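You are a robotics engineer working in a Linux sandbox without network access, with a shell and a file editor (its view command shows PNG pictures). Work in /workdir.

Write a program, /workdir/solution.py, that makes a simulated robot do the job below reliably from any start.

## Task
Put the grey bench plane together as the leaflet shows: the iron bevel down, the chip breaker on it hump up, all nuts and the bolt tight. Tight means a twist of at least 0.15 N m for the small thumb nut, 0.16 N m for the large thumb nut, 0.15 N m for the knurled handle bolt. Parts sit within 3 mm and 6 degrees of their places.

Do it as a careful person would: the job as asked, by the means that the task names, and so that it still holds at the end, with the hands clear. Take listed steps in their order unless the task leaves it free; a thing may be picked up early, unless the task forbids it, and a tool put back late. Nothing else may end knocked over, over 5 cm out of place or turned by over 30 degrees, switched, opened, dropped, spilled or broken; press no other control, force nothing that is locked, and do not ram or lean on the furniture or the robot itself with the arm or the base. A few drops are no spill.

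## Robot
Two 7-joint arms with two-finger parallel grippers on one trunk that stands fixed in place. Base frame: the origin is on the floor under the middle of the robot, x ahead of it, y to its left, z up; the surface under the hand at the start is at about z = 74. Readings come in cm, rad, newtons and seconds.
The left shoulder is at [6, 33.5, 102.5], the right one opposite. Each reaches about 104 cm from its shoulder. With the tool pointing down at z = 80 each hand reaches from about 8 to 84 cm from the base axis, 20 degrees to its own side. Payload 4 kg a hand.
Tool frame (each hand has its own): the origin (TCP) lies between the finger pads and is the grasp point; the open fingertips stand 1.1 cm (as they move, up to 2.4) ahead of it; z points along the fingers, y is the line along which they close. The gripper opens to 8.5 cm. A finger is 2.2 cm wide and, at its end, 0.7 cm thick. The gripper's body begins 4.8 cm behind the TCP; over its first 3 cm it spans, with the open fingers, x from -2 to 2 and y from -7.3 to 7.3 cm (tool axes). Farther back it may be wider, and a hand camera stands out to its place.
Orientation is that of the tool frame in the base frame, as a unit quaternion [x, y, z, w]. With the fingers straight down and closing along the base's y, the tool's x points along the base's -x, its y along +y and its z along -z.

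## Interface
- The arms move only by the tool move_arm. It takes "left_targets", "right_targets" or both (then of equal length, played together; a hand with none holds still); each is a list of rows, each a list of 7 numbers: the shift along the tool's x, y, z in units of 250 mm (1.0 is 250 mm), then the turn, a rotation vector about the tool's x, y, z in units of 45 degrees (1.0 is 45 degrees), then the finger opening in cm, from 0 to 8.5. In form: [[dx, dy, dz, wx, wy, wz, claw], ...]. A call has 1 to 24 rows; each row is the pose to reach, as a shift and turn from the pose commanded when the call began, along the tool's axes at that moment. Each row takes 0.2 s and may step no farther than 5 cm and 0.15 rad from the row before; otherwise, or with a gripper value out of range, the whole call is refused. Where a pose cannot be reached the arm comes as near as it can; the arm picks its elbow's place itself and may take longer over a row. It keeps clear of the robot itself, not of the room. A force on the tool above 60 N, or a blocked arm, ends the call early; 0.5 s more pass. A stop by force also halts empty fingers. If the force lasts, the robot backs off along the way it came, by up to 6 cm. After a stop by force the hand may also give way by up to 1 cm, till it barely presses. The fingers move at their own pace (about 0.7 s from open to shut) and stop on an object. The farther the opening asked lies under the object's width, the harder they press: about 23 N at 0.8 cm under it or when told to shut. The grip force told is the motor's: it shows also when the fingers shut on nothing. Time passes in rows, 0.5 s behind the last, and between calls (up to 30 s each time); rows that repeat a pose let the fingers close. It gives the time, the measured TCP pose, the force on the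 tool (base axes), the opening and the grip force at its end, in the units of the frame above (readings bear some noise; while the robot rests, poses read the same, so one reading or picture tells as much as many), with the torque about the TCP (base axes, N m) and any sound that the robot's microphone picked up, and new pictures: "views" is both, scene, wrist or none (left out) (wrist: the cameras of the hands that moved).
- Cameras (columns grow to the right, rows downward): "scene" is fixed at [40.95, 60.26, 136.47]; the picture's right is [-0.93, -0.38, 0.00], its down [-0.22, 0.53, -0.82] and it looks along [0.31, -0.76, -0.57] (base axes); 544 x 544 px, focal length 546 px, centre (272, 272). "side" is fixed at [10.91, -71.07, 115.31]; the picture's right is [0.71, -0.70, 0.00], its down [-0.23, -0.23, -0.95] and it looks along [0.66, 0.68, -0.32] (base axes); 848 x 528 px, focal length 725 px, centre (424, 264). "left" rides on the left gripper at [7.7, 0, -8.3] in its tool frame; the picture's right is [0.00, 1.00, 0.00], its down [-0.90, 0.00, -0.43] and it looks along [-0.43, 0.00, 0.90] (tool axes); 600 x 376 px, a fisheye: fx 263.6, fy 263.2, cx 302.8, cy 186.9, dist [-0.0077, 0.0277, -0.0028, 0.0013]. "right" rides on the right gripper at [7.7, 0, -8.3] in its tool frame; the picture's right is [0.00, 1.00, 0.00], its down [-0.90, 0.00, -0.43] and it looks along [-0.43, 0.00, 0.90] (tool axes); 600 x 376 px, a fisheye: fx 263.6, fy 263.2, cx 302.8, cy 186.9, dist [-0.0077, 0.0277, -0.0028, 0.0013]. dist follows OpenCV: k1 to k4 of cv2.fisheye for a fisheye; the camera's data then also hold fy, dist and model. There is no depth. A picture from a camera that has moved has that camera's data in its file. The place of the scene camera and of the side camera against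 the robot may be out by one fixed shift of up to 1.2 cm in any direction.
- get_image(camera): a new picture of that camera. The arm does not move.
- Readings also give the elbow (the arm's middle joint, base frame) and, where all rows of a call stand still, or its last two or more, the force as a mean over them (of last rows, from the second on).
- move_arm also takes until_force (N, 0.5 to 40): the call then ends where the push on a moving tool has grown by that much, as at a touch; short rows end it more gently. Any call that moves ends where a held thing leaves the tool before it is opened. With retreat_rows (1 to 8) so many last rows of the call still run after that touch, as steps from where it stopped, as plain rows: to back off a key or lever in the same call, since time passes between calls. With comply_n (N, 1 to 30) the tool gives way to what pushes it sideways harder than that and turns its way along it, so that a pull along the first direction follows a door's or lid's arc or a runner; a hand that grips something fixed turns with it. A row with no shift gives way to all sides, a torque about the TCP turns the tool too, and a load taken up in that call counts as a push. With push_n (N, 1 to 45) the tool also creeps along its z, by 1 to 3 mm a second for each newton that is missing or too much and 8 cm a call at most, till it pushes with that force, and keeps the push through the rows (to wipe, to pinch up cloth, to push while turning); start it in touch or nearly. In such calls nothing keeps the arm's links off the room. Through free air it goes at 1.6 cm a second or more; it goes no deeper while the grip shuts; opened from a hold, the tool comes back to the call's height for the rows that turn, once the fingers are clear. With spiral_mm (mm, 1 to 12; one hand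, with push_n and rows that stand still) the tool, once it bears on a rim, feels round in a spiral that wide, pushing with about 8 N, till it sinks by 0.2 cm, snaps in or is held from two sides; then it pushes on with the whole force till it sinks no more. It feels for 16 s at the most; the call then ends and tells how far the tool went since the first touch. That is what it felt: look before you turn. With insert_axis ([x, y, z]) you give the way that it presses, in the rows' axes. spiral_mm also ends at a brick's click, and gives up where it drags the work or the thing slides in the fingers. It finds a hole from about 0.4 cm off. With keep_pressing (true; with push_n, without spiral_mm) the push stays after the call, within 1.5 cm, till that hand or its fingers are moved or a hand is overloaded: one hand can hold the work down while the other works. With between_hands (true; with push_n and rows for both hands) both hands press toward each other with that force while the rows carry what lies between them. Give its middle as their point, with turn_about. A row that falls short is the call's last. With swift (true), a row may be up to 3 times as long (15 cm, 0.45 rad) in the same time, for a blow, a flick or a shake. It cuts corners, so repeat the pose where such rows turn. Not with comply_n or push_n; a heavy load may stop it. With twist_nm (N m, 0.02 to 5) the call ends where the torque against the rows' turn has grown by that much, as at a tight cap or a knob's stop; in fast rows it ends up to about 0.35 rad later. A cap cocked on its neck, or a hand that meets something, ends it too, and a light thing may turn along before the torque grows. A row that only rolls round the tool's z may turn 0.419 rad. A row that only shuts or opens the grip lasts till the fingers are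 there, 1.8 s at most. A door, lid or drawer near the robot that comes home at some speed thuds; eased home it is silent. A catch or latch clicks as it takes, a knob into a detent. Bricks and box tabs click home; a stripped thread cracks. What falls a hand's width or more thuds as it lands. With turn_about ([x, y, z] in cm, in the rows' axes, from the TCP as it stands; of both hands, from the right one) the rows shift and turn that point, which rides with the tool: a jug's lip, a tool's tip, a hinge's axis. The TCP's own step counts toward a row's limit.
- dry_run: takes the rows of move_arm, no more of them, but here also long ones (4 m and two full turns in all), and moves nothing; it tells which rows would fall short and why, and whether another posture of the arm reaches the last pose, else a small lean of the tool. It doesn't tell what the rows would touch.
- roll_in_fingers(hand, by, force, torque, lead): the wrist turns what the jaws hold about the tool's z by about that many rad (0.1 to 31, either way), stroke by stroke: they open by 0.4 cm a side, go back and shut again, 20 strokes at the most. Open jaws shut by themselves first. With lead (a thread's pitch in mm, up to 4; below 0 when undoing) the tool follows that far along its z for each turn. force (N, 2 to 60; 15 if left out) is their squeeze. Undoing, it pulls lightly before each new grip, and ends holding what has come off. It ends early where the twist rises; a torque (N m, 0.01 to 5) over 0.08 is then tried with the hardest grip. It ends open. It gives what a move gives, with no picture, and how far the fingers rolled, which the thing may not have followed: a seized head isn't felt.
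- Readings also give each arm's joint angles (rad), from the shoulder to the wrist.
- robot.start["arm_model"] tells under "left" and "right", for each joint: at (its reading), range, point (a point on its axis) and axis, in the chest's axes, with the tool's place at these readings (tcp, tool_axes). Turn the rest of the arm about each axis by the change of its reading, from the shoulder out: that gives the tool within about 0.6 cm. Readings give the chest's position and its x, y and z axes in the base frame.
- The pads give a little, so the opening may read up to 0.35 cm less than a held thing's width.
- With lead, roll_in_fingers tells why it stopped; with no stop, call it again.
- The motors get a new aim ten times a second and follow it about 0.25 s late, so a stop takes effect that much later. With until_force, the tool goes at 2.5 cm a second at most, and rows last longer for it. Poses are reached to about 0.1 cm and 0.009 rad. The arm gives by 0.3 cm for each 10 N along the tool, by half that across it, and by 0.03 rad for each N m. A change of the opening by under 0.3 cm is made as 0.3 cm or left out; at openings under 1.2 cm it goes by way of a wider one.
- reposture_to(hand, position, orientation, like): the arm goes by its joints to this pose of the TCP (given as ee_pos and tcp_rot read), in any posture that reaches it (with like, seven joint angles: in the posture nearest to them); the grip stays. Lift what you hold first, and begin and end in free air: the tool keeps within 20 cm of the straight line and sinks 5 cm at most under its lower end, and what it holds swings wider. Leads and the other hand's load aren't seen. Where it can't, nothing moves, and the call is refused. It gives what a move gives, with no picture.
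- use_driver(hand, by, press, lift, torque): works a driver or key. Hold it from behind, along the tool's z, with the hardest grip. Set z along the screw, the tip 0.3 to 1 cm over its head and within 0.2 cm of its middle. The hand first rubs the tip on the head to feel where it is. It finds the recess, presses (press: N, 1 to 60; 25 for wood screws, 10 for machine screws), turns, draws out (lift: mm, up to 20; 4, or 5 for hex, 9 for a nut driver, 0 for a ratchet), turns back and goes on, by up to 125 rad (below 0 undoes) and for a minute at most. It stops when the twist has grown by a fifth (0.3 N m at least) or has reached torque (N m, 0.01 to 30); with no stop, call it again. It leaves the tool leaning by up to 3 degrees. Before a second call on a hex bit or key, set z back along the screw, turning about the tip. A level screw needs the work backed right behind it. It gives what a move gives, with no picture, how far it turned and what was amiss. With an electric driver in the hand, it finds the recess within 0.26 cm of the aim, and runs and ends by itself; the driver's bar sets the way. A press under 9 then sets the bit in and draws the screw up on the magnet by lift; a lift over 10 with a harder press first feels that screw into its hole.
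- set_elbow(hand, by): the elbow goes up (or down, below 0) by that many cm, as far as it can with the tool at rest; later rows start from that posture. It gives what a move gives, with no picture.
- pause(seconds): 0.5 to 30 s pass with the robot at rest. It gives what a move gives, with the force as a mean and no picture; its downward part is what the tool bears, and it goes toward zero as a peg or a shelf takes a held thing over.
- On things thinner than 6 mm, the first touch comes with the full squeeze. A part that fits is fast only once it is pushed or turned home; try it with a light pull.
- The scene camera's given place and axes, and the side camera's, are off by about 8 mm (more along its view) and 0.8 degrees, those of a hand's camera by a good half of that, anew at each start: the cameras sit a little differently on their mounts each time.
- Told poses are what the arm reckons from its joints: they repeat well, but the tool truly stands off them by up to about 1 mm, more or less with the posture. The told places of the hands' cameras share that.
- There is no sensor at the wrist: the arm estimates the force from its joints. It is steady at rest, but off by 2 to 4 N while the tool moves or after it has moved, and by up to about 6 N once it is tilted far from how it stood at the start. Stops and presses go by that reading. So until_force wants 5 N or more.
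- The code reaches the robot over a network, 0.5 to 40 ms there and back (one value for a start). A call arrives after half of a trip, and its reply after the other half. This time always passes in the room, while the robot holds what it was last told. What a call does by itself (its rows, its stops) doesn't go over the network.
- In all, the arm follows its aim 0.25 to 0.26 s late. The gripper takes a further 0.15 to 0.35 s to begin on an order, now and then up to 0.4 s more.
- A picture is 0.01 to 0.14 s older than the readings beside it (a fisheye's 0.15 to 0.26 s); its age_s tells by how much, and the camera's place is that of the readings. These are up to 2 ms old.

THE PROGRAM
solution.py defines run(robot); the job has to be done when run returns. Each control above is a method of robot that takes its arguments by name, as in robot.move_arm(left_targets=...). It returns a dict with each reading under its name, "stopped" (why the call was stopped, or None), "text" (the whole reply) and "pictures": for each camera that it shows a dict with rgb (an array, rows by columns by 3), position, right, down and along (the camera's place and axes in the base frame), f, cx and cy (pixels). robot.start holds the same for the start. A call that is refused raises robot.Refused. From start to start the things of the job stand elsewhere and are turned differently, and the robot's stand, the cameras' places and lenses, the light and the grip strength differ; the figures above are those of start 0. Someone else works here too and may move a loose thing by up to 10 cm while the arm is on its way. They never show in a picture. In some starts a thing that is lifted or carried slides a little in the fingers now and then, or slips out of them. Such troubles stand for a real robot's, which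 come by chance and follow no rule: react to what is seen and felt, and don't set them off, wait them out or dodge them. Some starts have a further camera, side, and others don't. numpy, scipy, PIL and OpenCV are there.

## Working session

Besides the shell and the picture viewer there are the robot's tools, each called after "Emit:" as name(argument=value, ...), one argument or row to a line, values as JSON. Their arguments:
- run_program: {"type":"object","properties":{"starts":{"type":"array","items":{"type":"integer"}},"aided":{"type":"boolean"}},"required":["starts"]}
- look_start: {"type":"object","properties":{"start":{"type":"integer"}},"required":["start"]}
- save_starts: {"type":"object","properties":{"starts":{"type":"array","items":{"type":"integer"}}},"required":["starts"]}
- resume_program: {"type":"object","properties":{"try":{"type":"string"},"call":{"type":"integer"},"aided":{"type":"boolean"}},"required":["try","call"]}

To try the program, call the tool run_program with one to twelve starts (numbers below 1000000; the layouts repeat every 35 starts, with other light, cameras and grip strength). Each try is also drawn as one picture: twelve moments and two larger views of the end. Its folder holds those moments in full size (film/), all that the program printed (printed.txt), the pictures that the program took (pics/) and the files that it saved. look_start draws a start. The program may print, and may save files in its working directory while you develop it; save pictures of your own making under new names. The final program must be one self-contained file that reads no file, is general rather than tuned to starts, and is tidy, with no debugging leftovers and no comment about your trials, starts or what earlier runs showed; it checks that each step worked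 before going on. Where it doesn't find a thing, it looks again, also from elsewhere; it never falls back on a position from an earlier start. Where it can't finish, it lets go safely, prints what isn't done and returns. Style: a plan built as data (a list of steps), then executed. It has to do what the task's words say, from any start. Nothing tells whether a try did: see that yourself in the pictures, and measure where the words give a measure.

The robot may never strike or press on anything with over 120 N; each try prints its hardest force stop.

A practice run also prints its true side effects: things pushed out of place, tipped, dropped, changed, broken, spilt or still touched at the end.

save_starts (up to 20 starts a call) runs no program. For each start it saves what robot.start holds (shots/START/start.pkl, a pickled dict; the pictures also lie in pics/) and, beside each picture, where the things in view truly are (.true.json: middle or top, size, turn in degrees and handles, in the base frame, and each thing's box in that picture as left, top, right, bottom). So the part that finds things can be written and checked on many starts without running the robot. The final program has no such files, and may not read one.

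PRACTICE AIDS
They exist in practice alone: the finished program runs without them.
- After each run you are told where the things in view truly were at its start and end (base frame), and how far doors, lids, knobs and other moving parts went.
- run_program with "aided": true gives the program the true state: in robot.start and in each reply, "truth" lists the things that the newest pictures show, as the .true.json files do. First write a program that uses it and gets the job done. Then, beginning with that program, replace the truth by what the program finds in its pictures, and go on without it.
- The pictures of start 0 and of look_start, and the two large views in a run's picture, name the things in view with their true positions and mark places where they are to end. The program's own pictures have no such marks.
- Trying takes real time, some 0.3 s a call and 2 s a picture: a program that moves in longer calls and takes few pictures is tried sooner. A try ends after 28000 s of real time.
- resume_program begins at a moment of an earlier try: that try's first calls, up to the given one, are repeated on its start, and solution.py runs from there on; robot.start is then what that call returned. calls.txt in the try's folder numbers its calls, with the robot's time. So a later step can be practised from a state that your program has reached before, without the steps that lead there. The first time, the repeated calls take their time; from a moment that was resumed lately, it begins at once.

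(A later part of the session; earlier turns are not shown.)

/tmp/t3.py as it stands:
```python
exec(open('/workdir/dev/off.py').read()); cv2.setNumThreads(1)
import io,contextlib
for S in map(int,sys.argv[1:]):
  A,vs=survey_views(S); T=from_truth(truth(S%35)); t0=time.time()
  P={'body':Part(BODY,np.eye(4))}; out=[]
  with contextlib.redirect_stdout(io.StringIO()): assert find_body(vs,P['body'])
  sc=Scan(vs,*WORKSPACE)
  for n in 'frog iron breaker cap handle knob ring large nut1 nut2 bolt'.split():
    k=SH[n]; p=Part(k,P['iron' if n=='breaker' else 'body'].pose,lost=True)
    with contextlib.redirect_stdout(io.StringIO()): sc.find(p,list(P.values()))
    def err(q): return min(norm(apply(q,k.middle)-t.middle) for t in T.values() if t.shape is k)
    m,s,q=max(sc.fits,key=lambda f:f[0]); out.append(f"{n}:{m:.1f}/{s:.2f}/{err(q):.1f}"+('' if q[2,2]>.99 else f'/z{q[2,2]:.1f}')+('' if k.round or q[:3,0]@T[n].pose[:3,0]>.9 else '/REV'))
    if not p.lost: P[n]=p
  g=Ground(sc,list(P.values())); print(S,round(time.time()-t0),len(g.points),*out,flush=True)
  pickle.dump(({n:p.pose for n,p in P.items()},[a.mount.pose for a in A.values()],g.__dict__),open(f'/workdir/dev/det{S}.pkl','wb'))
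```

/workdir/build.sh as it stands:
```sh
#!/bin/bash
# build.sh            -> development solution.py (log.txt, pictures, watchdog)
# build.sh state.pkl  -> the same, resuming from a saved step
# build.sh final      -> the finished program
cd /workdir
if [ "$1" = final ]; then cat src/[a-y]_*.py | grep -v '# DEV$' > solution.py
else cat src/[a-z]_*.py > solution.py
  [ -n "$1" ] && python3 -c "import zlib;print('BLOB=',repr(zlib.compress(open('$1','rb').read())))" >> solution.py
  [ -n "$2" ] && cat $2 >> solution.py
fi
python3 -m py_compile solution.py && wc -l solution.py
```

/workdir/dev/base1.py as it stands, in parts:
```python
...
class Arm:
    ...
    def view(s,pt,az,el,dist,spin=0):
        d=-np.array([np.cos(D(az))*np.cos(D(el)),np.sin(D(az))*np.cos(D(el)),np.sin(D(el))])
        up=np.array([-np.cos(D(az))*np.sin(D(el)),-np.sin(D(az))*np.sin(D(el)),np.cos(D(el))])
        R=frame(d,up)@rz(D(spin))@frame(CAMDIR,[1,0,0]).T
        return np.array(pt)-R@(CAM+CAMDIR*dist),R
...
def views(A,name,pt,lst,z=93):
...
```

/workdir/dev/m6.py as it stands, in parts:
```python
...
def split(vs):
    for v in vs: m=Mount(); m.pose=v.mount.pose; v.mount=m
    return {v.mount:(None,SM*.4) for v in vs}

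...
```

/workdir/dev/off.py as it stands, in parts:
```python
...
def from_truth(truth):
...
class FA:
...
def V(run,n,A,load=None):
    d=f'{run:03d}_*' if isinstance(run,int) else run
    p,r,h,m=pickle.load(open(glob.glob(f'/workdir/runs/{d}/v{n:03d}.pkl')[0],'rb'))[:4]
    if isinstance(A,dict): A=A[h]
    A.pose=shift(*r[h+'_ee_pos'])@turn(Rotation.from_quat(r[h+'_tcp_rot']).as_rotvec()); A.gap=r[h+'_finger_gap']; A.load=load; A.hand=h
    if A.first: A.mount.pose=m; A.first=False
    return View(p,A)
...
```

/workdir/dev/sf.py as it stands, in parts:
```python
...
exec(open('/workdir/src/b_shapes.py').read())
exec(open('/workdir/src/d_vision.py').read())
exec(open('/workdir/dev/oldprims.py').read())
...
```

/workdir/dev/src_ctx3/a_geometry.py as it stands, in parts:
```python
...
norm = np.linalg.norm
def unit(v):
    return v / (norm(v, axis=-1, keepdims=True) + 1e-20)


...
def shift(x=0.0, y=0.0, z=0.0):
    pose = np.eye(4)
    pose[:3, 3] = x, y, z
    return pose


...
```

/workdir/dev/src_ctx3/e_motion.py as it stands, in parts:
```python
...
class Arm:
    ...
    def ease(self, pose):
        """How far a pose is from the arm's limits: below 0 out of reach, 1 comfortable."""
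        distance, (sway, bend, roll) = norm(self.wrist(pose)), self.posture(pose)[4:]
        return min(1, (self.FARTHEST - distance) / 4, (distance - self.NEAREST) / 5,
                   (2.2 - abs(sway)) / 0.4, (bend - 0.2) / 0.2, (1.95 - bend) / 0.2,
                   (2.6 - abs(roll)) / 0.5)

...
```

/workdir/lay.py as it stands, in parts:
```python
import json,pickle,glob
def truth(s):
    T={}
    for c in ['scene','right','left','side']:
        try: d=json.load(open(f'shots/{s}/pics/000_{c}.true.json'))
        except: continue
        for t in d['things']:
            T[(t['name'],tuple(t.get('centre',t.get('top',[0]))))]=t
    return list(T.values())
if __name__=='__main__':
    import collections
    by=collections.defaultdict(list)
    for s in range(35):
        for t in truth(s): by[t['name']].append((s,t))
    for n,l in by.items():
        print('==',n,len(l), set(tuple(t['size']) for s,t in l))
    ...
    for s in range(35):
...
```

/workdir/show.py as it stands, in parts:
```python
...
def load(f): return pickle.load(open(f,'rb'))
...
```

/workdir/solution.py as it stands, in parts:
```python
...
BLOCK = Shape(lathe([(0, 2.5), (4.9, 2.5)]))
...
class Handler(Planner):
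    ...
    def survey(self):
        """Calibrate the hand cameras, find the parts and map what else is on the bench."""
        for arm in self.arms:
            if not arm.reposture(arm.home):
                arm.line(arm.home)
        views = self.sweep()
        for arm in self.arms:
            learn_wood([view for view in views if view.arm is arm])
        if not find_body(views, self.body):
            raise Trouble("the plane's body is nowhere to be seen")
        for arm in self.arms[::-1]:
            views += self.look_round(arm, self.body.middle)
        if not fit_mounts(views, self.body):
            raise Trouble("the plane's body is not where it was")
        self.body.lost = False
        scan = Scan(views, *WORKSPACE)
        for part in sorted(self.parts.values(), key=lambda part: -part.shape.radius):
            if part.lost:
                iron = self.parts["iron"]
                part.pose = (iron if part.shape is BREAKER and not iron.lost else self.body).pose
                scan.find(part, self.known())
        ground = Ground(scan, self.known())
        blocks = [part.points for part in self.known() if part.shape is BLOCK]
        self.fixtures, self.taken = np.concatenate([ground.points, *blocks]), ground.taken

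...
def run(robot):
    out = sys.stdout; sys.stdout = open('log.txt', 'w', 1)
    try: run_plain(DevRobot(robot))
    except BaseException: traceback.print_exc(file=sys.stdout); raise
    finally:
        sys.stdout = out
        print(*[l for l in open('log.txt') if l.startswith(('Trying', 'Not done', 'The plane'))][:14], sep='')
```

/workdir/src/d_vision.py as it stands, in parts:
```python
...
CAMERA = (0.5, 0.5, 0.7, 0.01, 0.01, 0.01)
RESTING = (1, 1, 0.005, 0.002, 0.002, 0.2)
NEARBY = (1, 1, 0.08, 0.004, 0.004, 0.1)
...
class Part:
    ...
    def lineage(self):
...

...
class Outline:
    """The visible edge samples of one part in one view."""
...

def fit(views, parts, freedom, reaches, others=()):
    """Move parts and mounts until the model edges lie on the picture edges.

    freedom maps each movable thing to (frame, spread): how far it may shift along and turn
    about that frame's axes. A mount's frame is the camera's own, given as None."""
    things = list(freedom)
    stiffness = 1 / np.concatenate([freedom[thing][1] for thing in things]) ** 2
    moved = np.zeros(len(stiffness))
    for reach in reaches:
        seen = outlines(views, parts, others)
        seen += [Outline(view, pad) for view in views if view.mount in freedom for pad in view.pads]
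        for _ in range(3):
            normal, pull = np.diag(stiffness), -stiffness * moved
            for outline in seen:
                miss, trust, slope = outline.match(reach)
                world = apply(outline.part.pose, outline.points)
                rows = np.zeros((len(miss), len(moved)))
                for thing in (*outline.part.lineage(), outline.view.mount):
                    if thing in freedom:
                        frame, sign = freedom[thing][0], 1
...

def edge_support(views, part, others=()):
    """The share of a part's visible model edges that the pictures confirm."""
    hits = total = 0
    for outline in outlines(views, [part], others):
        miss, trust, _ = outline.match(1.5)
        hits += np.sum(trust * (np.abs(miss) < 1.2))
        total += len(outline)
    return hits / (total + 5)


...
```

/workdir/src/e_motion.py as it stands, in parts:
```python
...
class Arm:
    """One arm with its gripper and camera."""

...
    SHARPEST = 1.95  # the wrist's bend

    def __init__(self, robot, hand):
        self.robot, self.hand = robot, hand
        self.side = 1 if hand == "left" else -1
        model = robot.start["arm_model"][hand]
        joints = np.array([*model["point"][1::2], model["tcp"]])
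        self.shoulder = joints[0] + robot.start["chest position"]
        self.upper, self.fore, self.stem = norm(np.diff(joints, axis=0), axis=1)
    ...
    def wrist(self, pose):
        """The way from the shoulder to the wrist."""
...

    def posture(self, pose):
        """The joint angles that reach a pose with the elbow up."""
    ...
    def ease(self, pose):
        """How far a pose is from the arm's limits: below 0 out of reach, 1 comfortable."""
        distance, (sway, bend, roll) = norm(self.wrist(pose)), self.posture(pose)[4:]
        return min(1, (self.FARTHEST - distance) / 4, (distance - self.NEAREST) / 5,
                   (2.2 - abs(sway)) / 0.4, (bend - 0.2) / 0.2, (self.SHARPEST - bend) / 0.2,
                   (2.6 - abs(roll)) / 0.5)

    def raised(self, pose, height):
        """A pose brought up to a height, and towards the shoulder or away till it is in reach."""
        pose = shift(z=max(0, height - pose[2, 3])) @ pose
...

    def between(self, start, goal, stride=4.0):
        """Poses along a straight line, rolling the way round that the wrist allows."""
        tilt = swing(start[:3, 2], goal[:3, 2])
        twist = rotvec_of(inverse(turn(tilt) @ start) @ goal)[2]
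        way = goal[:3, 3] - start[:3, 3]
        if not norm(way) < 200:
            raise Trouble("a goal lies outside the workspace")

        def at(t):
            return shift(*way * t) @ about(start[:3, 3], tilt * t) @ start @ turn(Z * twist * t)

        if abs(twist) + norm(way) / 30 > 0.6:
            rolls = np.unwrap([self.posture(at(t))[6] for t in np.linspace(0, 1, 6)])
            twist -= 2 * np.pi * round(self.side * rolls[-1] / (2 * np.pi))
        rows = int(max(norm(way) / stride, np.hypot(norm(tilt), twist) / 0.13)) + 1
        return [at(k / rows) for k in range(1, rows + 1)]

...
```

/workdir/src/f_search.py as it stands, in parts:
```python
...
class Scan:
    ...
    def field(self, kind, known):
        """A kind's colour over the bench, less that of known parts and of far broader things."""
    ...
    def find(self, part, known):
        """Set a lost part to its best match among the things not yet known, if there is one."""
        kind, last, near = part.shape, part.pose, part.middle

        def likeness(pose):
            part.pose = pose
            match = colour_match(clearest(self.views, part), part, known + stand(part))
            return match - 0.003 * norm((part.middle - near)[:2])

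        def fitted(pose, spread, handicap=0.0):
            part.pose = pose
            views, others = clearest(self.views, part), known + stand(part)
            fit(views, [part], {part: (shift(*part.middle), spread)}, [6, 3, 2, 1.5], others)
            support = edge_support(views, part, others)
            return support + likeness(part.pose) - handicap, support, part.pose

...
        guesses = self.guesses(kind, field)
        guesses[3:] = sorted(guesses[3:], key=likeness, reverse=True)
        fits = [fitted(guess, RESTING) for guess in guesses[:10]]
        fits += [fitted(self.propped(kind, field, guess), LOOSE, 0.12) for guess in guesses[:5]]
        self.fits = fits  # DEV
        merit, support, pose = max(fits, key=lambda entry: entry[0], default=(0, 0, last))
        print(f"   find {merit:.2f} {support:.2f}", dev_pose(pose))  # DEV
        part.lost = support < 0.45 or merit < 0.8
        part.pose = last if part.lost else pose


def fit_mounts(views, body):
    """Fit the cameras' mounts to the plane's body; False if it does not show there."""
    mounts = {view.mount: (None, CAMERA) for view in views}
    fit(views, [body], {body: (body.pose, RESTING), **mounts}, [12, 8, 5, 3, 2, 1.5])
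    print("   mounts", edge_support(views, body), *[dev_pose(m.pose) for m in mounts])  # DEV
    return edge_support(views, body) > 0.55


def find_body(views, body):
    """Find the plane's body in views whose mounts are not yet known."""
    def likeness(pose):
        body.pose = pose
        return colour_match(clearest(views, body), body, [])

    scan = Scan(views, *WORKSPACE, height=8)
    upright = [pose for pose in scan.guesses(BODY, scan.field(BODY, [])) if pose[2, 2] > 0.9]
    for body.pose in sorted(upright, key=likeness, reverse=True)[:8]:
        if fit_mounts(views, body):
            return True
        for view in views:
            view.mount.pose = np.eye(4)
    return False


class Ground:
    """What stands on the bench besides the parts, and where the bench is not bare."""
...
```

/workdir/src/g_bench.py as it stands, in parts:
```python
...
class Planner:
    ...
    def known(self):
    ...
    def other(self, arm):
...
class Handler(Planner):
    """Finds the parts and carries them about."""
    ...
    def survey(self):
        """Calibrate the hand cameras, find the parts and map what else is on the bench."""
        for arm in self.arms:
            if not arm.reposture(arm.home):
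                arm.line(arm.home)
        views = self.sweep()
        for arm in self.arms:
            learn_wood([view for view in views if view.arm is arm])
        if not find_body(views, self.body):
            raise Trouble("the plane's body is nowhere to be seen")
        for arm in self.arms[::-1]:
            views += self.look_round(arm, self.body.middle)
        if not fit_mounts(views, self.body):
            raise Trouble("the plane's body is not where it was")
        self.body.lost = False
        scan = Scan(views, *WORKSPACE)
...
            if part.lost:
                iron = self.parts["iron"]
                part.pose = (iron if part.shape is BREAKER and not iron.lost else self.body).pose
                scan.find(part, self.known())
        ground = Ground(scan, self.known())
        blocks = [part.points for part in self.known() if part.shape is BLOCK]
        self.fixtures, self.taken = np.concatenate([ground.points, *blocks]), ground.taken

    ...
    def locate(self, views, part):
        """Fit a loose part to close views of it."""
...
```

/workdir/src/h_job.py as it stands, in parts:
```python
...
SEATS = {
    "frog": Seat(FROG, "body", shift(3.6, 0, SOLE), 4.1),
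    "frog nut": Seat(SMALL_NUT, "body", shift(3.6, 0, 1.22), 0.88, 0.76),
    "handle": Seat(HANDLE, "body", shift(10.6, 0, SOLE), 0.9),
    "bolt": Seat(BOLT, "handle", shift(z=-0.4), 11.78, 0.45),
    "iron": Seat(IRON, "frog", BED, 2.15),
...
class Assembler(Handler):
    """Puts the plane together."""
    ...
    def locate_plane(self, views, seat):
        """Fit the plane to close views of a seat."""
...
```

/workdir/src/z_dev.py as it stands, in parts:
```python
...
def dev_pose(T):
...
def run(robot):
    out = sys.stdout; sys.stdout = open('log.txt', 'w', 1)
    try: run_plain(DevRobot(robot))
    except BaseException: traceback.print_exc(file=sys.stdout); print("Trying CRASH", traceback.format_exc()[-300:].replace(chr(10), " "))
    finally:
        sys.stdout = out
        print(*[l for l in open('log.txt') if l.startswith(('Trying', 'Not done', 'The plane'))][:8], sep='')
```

```bash
cd /workdir && cat /tmp/o1.txt /tmp/o2.txt | cut -c1-250; pkill -f t3.py; cat > dev/sub.py <<'EOF'
def sub(p,a,b):
    p='/workdir/src/'+next(f for f in sorted(__import__('os').listdir('/workdir/src')) if f.startswith(p+'_')) if len(p)==1 else p
    s=open(p).read(); assert s.count(a)==1,(p,a,s.count(a)); open(p,'w').write(s.replace(a,b))
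def between(p,a,b,new):
    p='/workdir/src/'+next(f for f in sorted(__import__('os').listdir('/workdir/src')) if f.startswith(p+'_')) if len(p)==1 else p
    s=open(p).read(); assert s.count(a)==1,(p,a,s.count(a)); i=s.index(a); j=s.index(b,i+1); open(p,'w').write(s[:i]+new+s[j:])
EOF
python - <<'EOF'
exec(open('dev/sub.py').read())
between('e','    def raised(self','    def between(','''    def raised(self, pose, height):
        """A pose brought up to a height, and towards the shoulder or away till it is in reach."""
        pose = shift(z=max(0, height - pose[2, 3])) @ pose
        outward = unit(self.wrist(pose) * (X + Y))
        trials = (shift(*outward * way) @ pose for way in sorted(range(-40, 15), key=abs))
        return next((trial for trial in trials if self.NEAREST < norm(self.wrist(trial)) < self.FARTHEST
                     and self.posture(trial)[5] < self.SHARPEST), pose)

''')
sub('e','NEAREST, FARTHEST = 27.0, 72.0','NEAREST, FARTHEST = 27.0, 72.0  # from the shoulder to the wrist\n    SHARPEST = 1.95  # the wrist\'s bend')
sub('e','(1.95 - bend)','(self.SHARPEST - bend)')
between('f','        field = self.field(kind, [other','        guesses = self.guesses','''        field = self.field(kind, [other for other in known if part not in other.lineage()
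                                  and other.shape is not BLOCK and other.shape.colour == kind.colour])
''')
sub('z','traceback.print_exc(file=sys.stdout); raise','traceback.print_exc(file=sys.stdout); print("Trying CRASH", traceback.format_exc()[-300:].replace(chr(10), " "))')
sub('z',"[:14], sep='')","[:8], sep='')")
sub('g','''        for part in sorted(self.parts.values(), key=lambda part: -part.shape.radius):
            if part.lost:''','''        for part in sorted(self.parts.values(), key=lambda part: -len(part.shape.skin)):
            if part.lost:''')
EOF
cat > dev/resurvey.py <<'EOF'
# replays Handler.survey on saved views: python dev/resurvey.py 025_start7 ...
exec(open('/workdir/dev/off.py').read()); cv2.setNumThreads(1)
import io,contextlib
def resurvey(run):
    S=int(run.split('start')[1]); A=dict(left=FA(),right=FA()); vs=[V(run,n,A) for n in range(1,19)]
    class R: start=pickle.load(open(f'/workdir/shots/{S%35}/start.pkl','rb'))
    job=Assembler(R); job.arms=[A['right'],A['left']]
    for a in job.arms: a.reposture=lambda p:True; a.home=None; a.mount.pose=np.eye(4)
    job.sweep=lambda:vs[:12]; job.look_round=lambda arm,p:[v for v in vs[12:] if v.arm is arm]
    o=io.StringIO(); t0=time.time()
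    with contextlib.redirect_stdout(o): job.survey()
    T=from_truth(truth(S%35)); L=[l.split()[1:3] for l in o.getvalue().split('\n') if 'find' in l]
    order=sorted(job.parts,key=lambda n:-len(job.parts[n].shape.skin))[1:]
    print(S,round(time.time()-t0),*[f"{n}:{l[0]}/{l[1]}/"+('LOST' if job.parts[n].lost else f"{min(norm(job.parts[n].middle-t.middle) for t in T.values() if t.shape is job.parts[n].shape):.1f}")+('' if job.parts[n].pose[2,2]>.99 else f'/z{job.parts[n].pose[2,2]:.1f}') for n,l in zip(order,L)],flush=True)
    return job,vs
if __name__=='__main__':
    for r in sys.argv[1:]:
        job,vs=resurvey(r)
        for _ in range(2): fit_mounts(vs,job.body)
EOF
OMP_NUM_THREADS=1 timeout 400 python dev/resurvey.py 025_start7 > /tmp/o1.txt 2>&1 & OMP_NUM_THREADS=1 timeout 400 python dev/resurvey.py 025_start13 2>&1 | tail -5; wait; tail -5 /tmp/o1.txt
```

```text
37 106 20075 frog:1.3/0.79/0.1 iron:1.7/0.88/0.1 breaker:1.7/0.86/0.0 cap:1.6/0.80/0.1 handle:1.3/0.86/0.4 knob:1.5/0.82/0.1 ring:1.2/0.91/0.0/z-1.0 large:1.7/0.85/0.1 nut1:1.4/0.72/0.1 nut2:1.4/0.79/0.1 bolt:1.1/0.73/0.6
50 128 14866 frog:1.5/0.88/0.0 iron:1.8/0.94/0.1 breaker:1.7/0.85/0.1 cap:1.6/0.85/0.1 handle:1.4/0.80/0.0 knob:1.5/0.93/0.1 ring:1.6/0.94/0.0/z-1.0 large:1.7/0.88/0.1 nut1:1.6/0.92/0.0 nut2:1.5/0.93/0.1 bolt:1.3/0.84/0.0
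53 104 18187 frog:1.4/0.74/0.1 iron:1.7/0.91/0.0 breaker:1.8/0.90/0.0 cap:1.6/0.80/0.1 handle:1.3/0.76/0.0 knob:1.6/0.90/0.3/z0.1 ring:1.5/0.82/0.1/z-1.0 large:1.8/0.90/0.1 nut1:1.6/0.83/0.0 nut2:1.6/0.93/0.0 bolt:1.2/0.76/0.1
54 92 17837 frog:1.4/0.84/0.1 iron:1.6/0.82/0.0 breaker:1.6/0.71/0.1 cap:1.5/0.69/0.1 handle:1.4/0.93/0.1 knob:1.6/0.92/0.1 ring:1.6/0.94/0.1/z-1.0 large:1.7/0.91/0.1 nut1:1.6/0.85/0.1 nut2:1.5/0.71/0.0 bolt:1.3/0.89/0.1
58 105 20043 frog:1.4/0.89/0.1 iron:1.8/0.92/0.1 breaker:1.8/0.87/0.1 cap:1.6/0.80/0.1 handle:1.4/0.86/0.0 knob:1.5/0.93/0.1 ring:1.6/0.96/0.1/z-1.0 large:1.6/0.92/0.1 nut1:1.5/0.89/0.1 nut2:1.5/0.77/0.1 bolt:1.3/0.88/0.1
62 103 25190 frog:1.5/0.89/0.1 iron:1.7/0.91/0.1 breaker:1.8/0.88/0.1 cap:1.6/0.85/0.1 handle:1.3/0.67/0.9 knob:1.4/0.84/0.1 ring:0.4/0.30/49.0 large:1.6/0.86/0.1 nut1:1.6/0.88/0.0 nut2:1.5/0.85/0.1 bolt:1.4/0.91/0.1
63 130 21682 frog:1.5/0.88/0.1 iron:1.8/0.93/0.1 breaker:1.8/0.87/0.1 cap:1.6/0.81/0.1 handle:1.4/0.91/0.1 knob:1.3/0.80/0.1 ring:1.8/0.95/0.1/z-1.0 large:1.8/0.94/0.1 nut1:1.6/0.88/0.1 nut2:1.6/0.88/0.2 bolt:1.4/0.86/0.1
68 105 24349 frog:1.3/0.64/0.2 iron:1.5/0.77/0.0 breaker:1.5/0.80/0.3 cap:1.3/0.62/0.1 handle:1.2/0.68/0.1 knob:0.9/0.40/0.1 ring:1.6/0.79/0.1 large:1.5/0.76/0.1 nut1:1.4/0.70/0.1 nut2:1.2/0.62/0.1 bolt:0.9/0.47/0.2
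69 92 27479 frog:1.5/0.87/0.1 iron:1.7/0.91/0.1 breaker:1.8/0.88/0.1 cap:1.5/0.78/0.4 handle:1.5/0.84/2.1/z0.4 knob:1.6/0.92/0.0 ring:1.8/0.96/0.1/z-1.0 large:1.6/0.91/0.1 nut1:1.7/0.96/0.1 nut2:1.6/0.92/0.0 bolt:1.5/0.93/0.0
13 100 frog:1.44/0.87/0.1 handle:1.65/0.92/0.1 iron:1.76/0.93/0.1 cap:1.70/0.88/0.1 knob:1.63/0.95/0.1 breaker:1.75/0.86/0.1 bolt:1.29/0.88/0.0 large nut:1.73/0.93/0.1 ring:1.76/0.95/0.1/z-1.0 frog nut:1.70/0.86/0.0 knob nut:1.67/0.92/0.1
   mounts 0.8526085 [-0.25 -0.14 -0.49|-0.0 -0.1 -0.1] [-0.14 0.17 0.18|-0.0 0.1 0.4]
   mounts 0.8515874 [-0.25 -0.14 -0.49|-0.0 -0.1 -0.1] [-0.14 0.17 0.18|-0.0 0.1 0.4]
7 106 frog:1.42/0.72/0.0 handle:1.59/0.92/0.1 iron:1.48/0.74/0.1 cap:1.61/0.80/0.1 knob:1.44/0.80/0.1 breaker:1.64/0.77/0.1 bolt:1.41/0.84/0.1 large nut:1.52/0.74/0.1 ring:1.68/0.95/0.1/z-1.0 frog nut:1.59/0.85/0.1 knob nut:1.41/0.78/0.4
   mounts 0.880471 [0.44 -0.31 0.68|-0.2 0.2 -0.4] [-0.09 0.17 1.02|0.4 0.2 -0.5]
   mounts 0.88012373 [0.44 -0.31 0.68|-0.2 0.2 -0.4] [-0.09 0.17 1.02|0.4 0.2 -0.5]
```

```bash
cd /workdir && cat > /tmp/t7.py <<'EOF'
src=open('/workdir/dev/off.py').read(); exec(src); cv2.setNumThreads(1)
code=open('/workdir/src/d_vision.py').read(); a=code.index('def fit('); b=code.index('def edge_support')
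exec(code[a:b].replace('if view.mount in freedom for pad','if view.mount in freedom and reach<=PADMAX for pad'))
for run in sys.argv[1:]:
    S=int(run.split('start')[1]); A=dict(left=FA(),right=FA()); vs=[V(run,n,A) for n in (range(1,19) if run[:3]!='017' else (1,2,3,4,5,6,8,9,10,11,12,13))]
    for PADMAX,reaches in ((99,[12,8,5,3,2,1.5]),(0,[12,8,8,5,5,3,2,1.5]),(4,[12,8,8,5,5,4,3,2,1.5])):
        for a in A.values(): a.mount.pose=np.eye(4)
        body=from_truth(truth(S%35))['body']; out=[]
        for rep in range(2):
            mounts={v.mount:(None,CAMERA) for v in vs}; fit(vs[:12+6*rep],[body],{body:(body.pose,RESTING),**mounts},reaches)
            out+=[f'{edge_support(vs,body):.2f}',*[dev_pose(m.pose) for m in mounts]]
        print(S,PADMAX,*out,flush=True)
EOF
OMP_NUM_THREADS=1 timeout 500 python /tmp/t7.py 025_start7 025_start11 > /tmp/o1.txt 2>&1 & OMP_NUM_THREADS=1 timeout 500 python /tmp/t7.py 017_start68 025_start13 017_start37 2>&1 | tail -9; wait; tail -6 /tmp/o1.txt
```

```text
68 99 0.69 [0.10 0.36 -0.49|0.7 -1.4 0.0] [0.05 -0.25 0.37|-0.3 0.9 0.0] 0.72 [-0.26 0.10 -0.89|0.2 -0.8 0.1] [0.36 0.05 0.72|0.3 0.4 -0.0]
68 0 0.77 [-0.39 -0.22 -1.23|-0.4 -0.5 0.0] [0.44 0.16 0.57|0.4 0.3 -0.1] 0.76 [-0.41 -0.24 -1.24|-0.4 -0.4 0.0] [0.45 0.20 0.59|0.4 0.3 -0.1]
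68 4 0.74 [-0.54 -0.13 -1.17|-0.2 -0.3 0.1] [0.36 0.06 0.71|0.3 0.4 -0.0] 0.74 [-0.54 -0.12 -1.19|-0.2 -0.3 0.1] [0.36 0.06 0.71|0.3 0.4 -0.0]
13 99 0.85 [-0.24 -0.12 -0.50|-0.0 -0.2 -0.1] [-0.14 0.17 0.19|-0.0 0.1 0.5] 0.85 [-0.25 -0.14 -0.49|-0.0 -0.1 -0.1] [-0.14 0.17 0.18|-0.0 0.1 0.4]
13 0 0.85 [-0.21 -0.15 -0.55|-0.1 -0.2 -0.2] [-0.06 0.25 0.20|0.1 -0.0 0.4] 0.85 [-0.24 -0.27 -0.55|-0.2 -0.1 -0.1] [-0.03 0.13 0.15|-0.1 -0.1 0.4]
13 4 0.85 [-0.24 -0.11 -0.52|-0.0 -0.2 -0.1] [-0.14 0.18 0.19|0.0 0.1 0.5] 0.85 [-0.25 -0.14 -0.50|-0.0 -0.1 -0.1] [-0.14 0.17 0.18|-0.0 0.1 0.4]
37 99 0.75 [-0.01 0.48 -1.01|-0.8 0.2 0.2] [-0.16 0.61 0.36|-0.2 -0.2 0.5] 0.76 [-0.32 1.08 -1.16|-0.1 0.6 0.4] [-0.17 0.60 0.36|-0.2 -0.2 0.5]
37 0 0.77 [0.07 0.88 -1.08|-0.4 0.1 0.2] [-0.04 0.71 0.27|-0.1 -0.3 0.4] 0.77 [0.08 0.95 -1.09|-0.3 0.1 0.2] [-0.03 0.75 0.27|-0.1 -0.4 0.4]
37 4 0.76 [-0.01 0.53 -1.13|-0.8 0.2 0.2] [-0.17 0.61 0.36|-0.2 -0.2 0.5] 0.73 [-0.04 0.71 -1.41|-0.7 0.3 0.2] [-0.17 0.61 0.36|-0.2 -0.1 0.5]
7 99 0.82 [-0.09 -0.20 0.24|-0.2 0.9 -0.1] [-0.09 0.17 1.02|0.4 0.2 -0.5] 0.86 [0.16 -0.58 0.27|-0.7 0.7 -0.2] [-0.09 0.17 1.02|0.4 0.2 -0.5]
7 0 0.87 [0.42 -0.31 0.54|-0.2 0.2 -0.4] [-0.07 0.23 1.02|0.5 0.2 -0.5] 0.88 [0.52 -0.28 0.54|-0.2 0.1 -0.3] [-0.14 0.21 1.01|0.5 0.3 -0.5]
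7 4 0.87 [0.45 -0.29 0.67|-0.1 0.2 -0.4] [-0.09 0.17 1.02|0.4 0.2 -0.5] 0.88 [0.44 -0.30 0.68|-0.2 0.2 -0.4] [-0.09 0.17 1.02|0.4 0.2 -0.5]
11 99 0.77 [-0.19 -0.19 -0.15|-0.2 0.0 0.3] [0.06 -0.11 -0.49|0.4 0.1 0.4] 0.78 [-0.20 -0.18 -0.15|-0.1 0.1 0.3] [0.07 -0.09 -0.52|0.4 0.1 0.4]
11 0 0.75 [-0.07 -0.12 -0.23|-0.0 -0.0 0.3] [0.12 -0.11 -0.52|0.4 0.0 0.4] 0.78 [-0.33 -0.22 -0.20|-0.2 0.2 0.3] [0.06 -0.13 -0.55|0.4 0.1 0.4]
11 4 0.77 [-0.19 -0.18 -0.16|-0.2 0.1 0.3] [0.06 -0.11 -0.49|0.4 0.1 0.4] 0.78 [-0.20 -0.18 -0.16|-0.1 0.1 0.3] [0.07 -0.09 -0.52|0.4 0.1 0.4]
```

```bash
cd /workdir && cat > /tmp/t7.py <<'EOF'
src=open('/workdir/dev/off.py').read(); exec(src); cv2.setNumThreads(1)
code=open('/workdir/src/d_vision.py').read(); a=code.index('def fit('); b=code.index('def edge_support')
exec(code[a:b].replace('if view.mount in freedom for pad','if view.mount in freedom and reach<=PADMAX for pad'))
for run in sys.argv[1:]:
    S=int(run.split('start')[1]); A=dict(left=FA(),right=FA()); vs=[V(run,n,A) for n in (range(1,19) if run[:3]!='017' else (1,2,3,4,5,6,8,9,10,11,12,13))]
    for a in A.values(): a.mount.pose=np.eye(4)
    T=from_truth(truth(S%35)); body=T['body']; mounts={v.mount:(None,CAMERA) for v in vs}
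    def say(t): print(S,t,f'{time.time()-t0:.0f}s {edge_support(vs,body):.2f} {edge_support(vs,T["frog"]):.2f}',*[dev_pose(m.pose) for m in mounts],'pads',[round(float(np.mean([edge_support([v],p) for v in vs if v.mount is m for p in v.pads])),2) for m in mounts],flush=True)
    t0=time.time(); PADMAX=0; fit(vs,[body],{body:(body.pose,RESTING),**mounts},[12,8,8,5,5,3,2,1.5]); say('body')
    P=[p for n,p in T.items() if n!='bolt']
    fit(vs,P,{**{p:(p.pose,RESTING) for p in P},**mounts},[4,3,2,1.5]); say('all ')
    PADMAX=9; fit(vs,P,{**{p:(p.pose,RESTING) for p in P},**mounts},[2,1.5]); say('pads')
EOF
OMP_NUM_THREADS=1 timeout 500 python /tmp/t7.py 025_start7 025_start11 > /tmp/o1.txt 2>&1 & OMP_NUM_THREADS=1 timeout 500 python /tmp/t7.py 017_start68 025_start13 017_start37 2>&1 | tail -9; wait; tail -6 /tmp/o1.txt
```

```text
68 body 2s 0.77 0.84 [-0.39 -0.22 -1.23|-0.4 -0.5 0.0] [0.44 0.16 0.57|0.4 0.3 -0.1] pads [0.1, 0.23]
68 all  7s 0.74 0.85 [-0.51 -0.20 -1.18|-0.3 -0.3 0.0] [0.45 0.07 0.66|0.3 0.2 -0.0] pads [0.46, 0.28]
68 pads 9s 0.74 0.85 [-0.55 -0.14 -1.15|-0.2 -0.3 0.1] [0.37 0.06 0.70|0.3 0.3 -0.0] pads [0.61, 0.58]
13 body 4s 0.85 0.88 [-0.24 -0.27 -0.55|-0.2 -0.1 -0.1] [-0.03 0.12 0.14|-0.1 -0.1 0.4] pads [0.34, 0.34]
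13 all  11s 0.85 0.90 [-0.21 -0.27 -0.51|-0.2 -0.2 -0.1] [-0.03 0.14 0.16|-0.1 -0.1 0.4] pads [0.41, 0.33]
13 pads 14s 0.85 0.90 [-0.24 -0.18 -0.46|-0.1 -0.1 -0.1] [-0.10 0.16 0.17|-0.0 0.0 0.4] pads [0.66, 0.58]
37 body 2s 0.77 0.80 [0.07 0.88 -1.08|-0.4 0.1 0.2] [-0.04 0.71 0.27|-0.1 -0.3 0.4] pads [0.04, 0.22]
37 all  5s 0.76 0.81 [-0.13 0.98 -1.16|-0.3 0.3 0.3] [-0.11 0.71 0.32|-0.1 -0.3 0.5] pads [0.07, 0.47]
37 pads 7s 0.76 0.80 [-0.22 0.91 -1.14|-0.3 0.4 0.3] [-0.15 0.61 0.35|-0.2 -0.2 0.5] pads [0.39, 0.71]
7 body 4s 0.88 0.89 [0.51 -0.28 0.54|-0.2 0.1 -0.3] [-0.14 0.21 1.00|0.5 0.3 -0.5] pads [0.37, 0.51]
7 all  12s 0.88 0.89 [0.52 -0.29 0.62|-0.2 0.1 -0.4] [-0.08 0.22 1.02|0.5 0.2 -0.5] pads [0.31, 0.59]
7 pads 15s 0.88 0.89 [0.44 -0.30 0.66|-0.2 0.2 -0.4] [-0.08 0.18 1.02|0.4 0.2 -0.5] pads [0.68, 0.64]
11 body 3s 0.78 0.82 [-0.33 -0.21 -0.20|-0.2 0.2 0.3] [0.07 -0.13 -0.55|0.3 0.1 0.4] pads [0.24, 0.5]
11 all  8s 0.78 0.86 [-0.22 -0.16 -0.16|-0.0 0.1 0.3] [0.11 -0.15 -0.51|0.3 0.0 0.4] pads [0.61, 0.47]
11 pads 11s 0.78 0.85 [-0.20 -0.17 -0.16|-0.1 0.1 0.3] [0.07 -0.11 -0.49|0.4 0.1 0.4] pads [0.65, 0.58]
```

```bash
cd /workdir && python - <<'EOF'
exec(open('dev/sub.py').read())
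sub('d','''        seen += [Outline(view, pad) for view in views if view.mount in freedom for pad in view.pads]
''','''        seen += [Outline(view, pad) for view in views for pad in view.pads
                 if view.mount in freedom and reach <= 2]
''')
between('f','def fit_mounts(','def find_body','''def fit_mounts(views, parts, reaches):
    """Fit the cameras' mounts together with some parts on the bench."""
    freedom = {view.mount: (None, CAMERA) for view in views}
    freedom.update({part: (shift(*part.middle), NEARBY) for part in parts})
    fit(views, parts, freedom, reaches)
    print("   mounts", edge_support(views, parts[0]), *[dev_pose(m.pose) for m in list(freedom)[:2]])  # DEV


''')
sub('f','''        if fit_mounts(views, body):
''','''        fit_mounts(views, [body], [12, 8, 8, 5, 5, 3, 2.5])
        if edge_support(views, body) > 0.55:
''')
sub('g','''        if not fit_mounts(views, self.body):
''','''        fit_mounts(views, [self.body], [8, 5, 3, 2.5])
        if edge_support(views[-3:], self.body) < 0.5:
''')
sub('g','''        ground = Ground(scan, self.known())
''','''        plain = [part for part in self.known() if edge_support(views, part) > 0.7]
        fit_mounts(views, plain or [self.body], [4, 3, 2, 2, 1.5])
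        ground = Ground(scan, self.known())
''')
EOF
OMP_NUM_THREADS=1 timeout 300 python -c "
exec(open('dev/resurvey.py').read().replace('__main__','x'))
job,vs=resurvey('025_start7'); print([dev_pose(a.mount.pose) for a in job.arms], dev_pose(job.body.pose)); DEVT['job']=job; DEV_PICS=True
import os; os.chdir('/tmp'); job.locate(vs[12:14],job.parts['ring']); job.locate_plane(vs[12:14],SEATS['frog'])
" 2>&1 | tail -8; ./build.sh
```

```text
7 70 frog:1.57/0.87/0.0 handle:1.58/0.91/0.1 iron:1.74/0.94/0.1 cap:1.65/0.82/0.1 knob:1.57/0.93/0.1 breaker:1.77/0.87/0.1 bolt:1.50/0.92/0.1 large nut:1.67/0.87/0.1 ring:1.68/0.95/0.1/z-1.0 frog nut:1.62/0.86/0.1 knob nut:1.59/0.86/0.1
['[0.44 -0.30 0.67|-0.2 0.2 -0.4]', '[-0.08 0.17 1.03|0.4 0.2 -0.5]'] [50.74 17.50 73.94|0.0 0.0 -90.3]
   0s v0 ring locate s=0.87 [69.12 19.67 74.76|1.7 -180.0 0.0] 
   0s v0 body plane  s=0.90 [50.76 17.51 73.97|-0.0 0.0 -90.3] 
1831 solution.py
```

Emit:
run_program(
  starts=[11,5,7,13],
  aided=true,
)

```text
start 11: the program ran to its end; ended at 1493 s after 748 calls; force stops 0; side effects: none; picture: runs/026_start11/film.png
truly, at the start (base frame, cm): grey plane body middle [55.5, 11.9, 77.6], turned -91.0 degrees; plane frog middle [44.5, -11.8, 75.2], turned -90.0 degrees; plane handle middle [62.4, -6.6, 79.7], turned 3.0 degrees; new plane iron middle [64.0, 40.2, 75.7], turned -90.0 degrees; blued chip breaker middle [55.0, 40.1, 75.9], turned -90.0 degrees; brass lever cap middle [45.7, 38.2, 76.0], turned -96.0 degrees; steel knob ring middle [65.3, 3.5, 74.4], turned 109.0 degrees; plane knob middle [60.1, -29.1, 76.6], turned 110.0 degrees; small thumb nut middle [64.7, 13.7, 74.9], turned 32.0 degrees; knurled handle bolt middle [66.0, -18.5, 81.2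], turned -90.0 degrees; large thumb nut middle [65.8, 23.8, 74.7], turned 136.0 degrees; small thumb nut middle [46.2, 22.7, 74.9], turned -104.0 degrees; narrow chip breaker middle [56.0, -39.0, 75.6], turned -90.0 degrees; wide chip breaker middle [47.0, -39.0, 75.6], turned -90.0 degrees; medium chip breaker middle [65.0, -39.0, 75.6], turned -90.0 degrees; plane leaflet middle [86.1, 27.2, 87.3], turned -105.0 degrees
truly, at the end (base frame, cm): grey plane body middle [55.2, 12.0, 77.6], turned -95.0 degrees; plane frog middle [55.3, 13.0, 75.7], turned -95.0 degrees; plane handle middle [54.4, 1.5, 80.2], turned -95.0 degrees; new plane iron middle [55.3, 13.1, 79.9], turned -95.0 degrees; blued chip breaker middle [55.4, 14.8, 78.8], turned -95.0 degrees; brass lever cap middle [55.5, 15.2, 79.0], turned -95.0 degrees; steel knob ring middle [56.3, 24.1, 74.9], turned 118.0 degrees; plane knob middle [56.4, 24.2, 77.9], turned 151.0 degrees; small thumb nut middle [54.9, 8.4, 76.2], turned 132.0 degrees; knurled handle bolt middle [54.3, 1.5, 80.7], turned -19.0 degrees; large thumb nut middle [55.6, 16.0, 79.8], turned -33.0 degrees; small thumb nut middle [56.3, 24.2, 81.4], turned 132.0 degrees; wide chip breaker middle [47.0, -39.0, 75.6], turned -90.0 degrees; narrow chip breaker middle [56.0, -39.0, 75.6], turned -90.0 degrees
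Trying to tighten the frog's nut: it is not tight yet.
Trying to tighten the handle bolt: it is not tight yet.
Trying to tighten the knob's nut: it is not tight yet.
The plane is together.

start 5: the program ran to its end; ended at 1334 s after 586 calls; force stops 0; side effects: none; picture: runs/026_start5/film.png
truly, at the start (base frame, cm): grey plane body middle [51.5, 4.8, 77.6], turned -101.0 degrees; plane frog middle [44.5, -21.8, 75.2], turned -90.0 degrees; plane handle middle [66.1, -20.5, 79.7], turned -157.0 degrees; new plane iron middle [64.0, 30.2, 75.7], turned -90.0 degrees; blued chip breaker middle [55.0, 30.1, 75.9], turned -90.0 degrees; brass lever cap middle [47.6, 30.2, 76.0], turned -92.0 degrees; steel knob ring middle [39.7, -3.6, 74.4], turned -31.0 degrees; plane knob middle [63.7, -36.1, 76.6], turned 167.0 degrees; small thumb nut middle [41.2, 7.0, 74.9], turned -70.0 degrees; knurled handle bolt middle [66.0, -28.5, 81.2], turned -90.0 degrees; large thumb nut middle [58.1, 38.8, 74.7], turned 14.0 degrees; small thumb nut middle [61.3, -2.3, 74.9], turned -78.0 degrees
truly, at the end (base frame, cm): grey plane body middle [51.2, 5.0, 77.6], turned -104.0 degrees; plane frog middle [51.5, 5.9, 75.7], turned -104.0 degrees; plane handle middle [48.0, -5.0, 80.3], turned -104.0 degrees; new plane iron middle [64.0, 30.2, 75.7], turned -90.0 degrees; blued chip breaker middle [55.0, 30.1, 75.9], turned -90.0 degrees; brass lever cap middle [47.6, 30.2, 76.0], turned -92.0 degrees; steel knob ring middle [39.7, -3.6, 74.4], turned -31.0 degrees; plane knob middle [63.7, -36.1, 76.6], turned 167.0 degrees; small thumb nut middle [41.2, 7.0, 74.9], turned -70.0 degrees; knurled handle bolt middle [49.2, -5.8, 81.3], turned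 -121.0 degrees; large thumb nut middle [58.1, 38.8, 74.7], turned 14.0 degrees; small thumb nut middle [50.3, 1.5, 76.2], turned 91.0 degrees; wide chip breaker middle [47.0, -49.0, 75.6], turned -90.0 degrees; narrow chip breaker middle [56.0, -49.0, 75.6], turned -90.0 degrees; medium chip breaker middle [65.0, -49.0, 75.6], turned -90.0 degrees
Trying to tighten the handle bolt: it is not tight yet.
Trying to tighten the handle bolt: it is not tight yet.
Trying to tighten the handle bolt: it is not tight yet.
Trying to tighten the handle bolt: it is not tight yet.
Trying to tighten the handle bolt: it is not tight yet.
Trying to tighten the handle bolt: it is not tight yet.
Not done: tighten the handle bolt.
Not done: lay the iron on the frog, bevel down.

start 7: the program ran to its end; ended at 147 s after 61 calls; force stops 0; side effects: none; picture: runs/026_start7/film.png
truly, at the start (base frame, cm): grey plane body middle [50.7, 17.4, 77.6], turned -90.0 degrees; plane frog middle [49.5, -11.8, 75.2], turned -90.0 degrees; plane handle middle [76.7, 14.6, 79.7], turned -112.0 degrees; new plane iron middle [69.0, 40.2, 75.7], turned -90.0 degrees; blued chip breaker middle [60.0, 40.1, 75.9], turned -90.0 degrees; brass lever cap middle [50.9, 41.7, 76.0], turned -91.0 degrees; steel knob ring middle [69.1, 19.6, 74.4], turned 72.0 degrees; plane knob middle [57.5, -25.9, 76.6], turned 122.0 degrees; small thumb nut middle [59.3, -2.2, 74.9], turned -20.0 degrees; knurled handle bolt middle [71.0, -18.5, 81.2], turned -90.0 degrees; large thumb nut middle [68.2, 26.7, 74.7], turned 60.0 degrees; small thumb nut middle [66.2, 11.3, 74.9], turned 107.0 degrees; wide chip breaker middle [52.0, -39.0, 75.6], turned -90.0 degrees
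truly, at the end (base frame, cm): grey plane body middle [50.7, 17.4, 77.6], turned -90.0 degrees; plane frog middle [49.5, -11.8, 75.2], turned -90.0 degrees; plane handle middle [76.7, 14.6, 79.7], turned -112.0 degrees; new plane iron middle [69.0, 40.2, 75.7], turned -90.0 degrees; blued chip breaker middle [60.0, 40.1, 75.9], turned -90.0 degrees; brass lever cap middle [50.9, 41.7, 76.0], turned -91.0 degrees; steel knob ring middle [69.1, 19.6, 74.4], turned 72.0 degrees; plane knob middle [57.5, -25.9, 76.6], turned 122.0 degrees; small thumb nut middle [59.3, -2.2, 74.9], turned -20.0 degrees; knurled handle bolt middle [71.0, -18.5, 81.2], turned -90.0 degrees; large thumb nut middle [68.2, 26.7, 74.7], turned 60.0 degrees; small thumb nut middle [66.2, 11.3, 74.9], turned 107.0 degrees; wide chip breaker middle [52.0, -39.0, 75.6], turned -90.0 degrees; narrow chip breaker middle [61.0, -39.0, 75.6], turned -90.0 degrees
Trying to stand the body within reach: no hand can get it there.
Trying to stand the body within reach: no hand can get it there.
Trying to stand the body within reach: no hand can get it there.
Trying to stand the body within reach: no hand can get it there.
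Trying to stand the body within reach: no hand can get it there.
Trying to stand the body within reach: no hand can get it there.
Not done: stand the body within reach.
Not done: seat the frog.

start 13: the program ran to its end; ended at 1418 s after 730 calls; force stops 0; side effects: none; picture: runs/026_start13/film.png
truly, at the start (base frame, cm): grey plane body middle [62.4, -5.4, 77.6], turned -87.0 degrees; plane frog middle [49.5, -31.8, 75.2], turned -90.0 degrees; plane handle middle [53.7, 4.7, 79.7], turned 76.0 degrees; new plane iron middle [69.0, 20.2, 75.7], turned -90.0 degrees; blued chip breaker middle [60.0, 20.1, 75.9], turned -90.0 degrees; brass lever cap middle [52.4, 20.0, 76.0], turned -89.0 degrees; steel knob ring middle [49.7, -5.0, 74.4], turned 34.0 degrees; plane knob middle [68.7, -28.2, 76.6], turned 56.0 degrees; small thumb nut middle [73.0, -19.4, 74.9], turned 24.0 degrees; knurled handle bolt middle [71.0, -38.5, 81.2], turned -90.0 degrees; large thumb nut middle [73.8, 8.3, 74.7], turned -149.0 degrees; small thumb nut middle [69.5, -3.6, 74.9], turned -91.0 degrees; wide chip breaker middle [52.0, -59.0, 75.6], turned -90.0 degrees; narrow chip breaker middle [61.0, -59.0, 75.6], turned -90.0 degrees
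truly, at the end (base frame, cm): grey plane body middle [62.4, -5.4, 77.6], turned -87.0 degrees; plane frog middle [62.4, -4.4, 75.7], turned -88.0 degrees; plane handle middle [62.9, -15.9, 80.2], turned -88.0 degrees; new plane iron middle [62.4, -4.3, 79.9], turned -88.0 degrees; blued chip breaker middle [62.3, -2.6, 78.8], turned -88.0 degrees; brass lever cap middle [62.4, -2.2, 79.0], turned -88.0 degrees; steel knob ring middle [61.9, 6.8, 74.9], turned -23.0 degrees; plane knob middle [61.8, 6.7, 77.9], turned 115.0 degrees; small thumb nut middle [61.8, 6.8, 81.4], turned 70.0 degrees; knurled handle bolt middle [62.9, -16.0, 80.8], turned -3.0 degrees; large thumb nut middle [62.3, -1.4, 79.8], turned -171.0 degrees; small thumb nut middle [62.6, -9.0, 76.2], turned 61.0 degrees; wide chip breaker middle [52.0, -59.0, 75.6], turned -90.0 degrees; narrow chip breaker middle [61.0, -59.0, 75.6], turned -90.0 degrees
Trying to put the ring on the front stud: there is no room for the hand.
Trying to tighten the knob's nut: it is not tight yet.
The plane is together.
```

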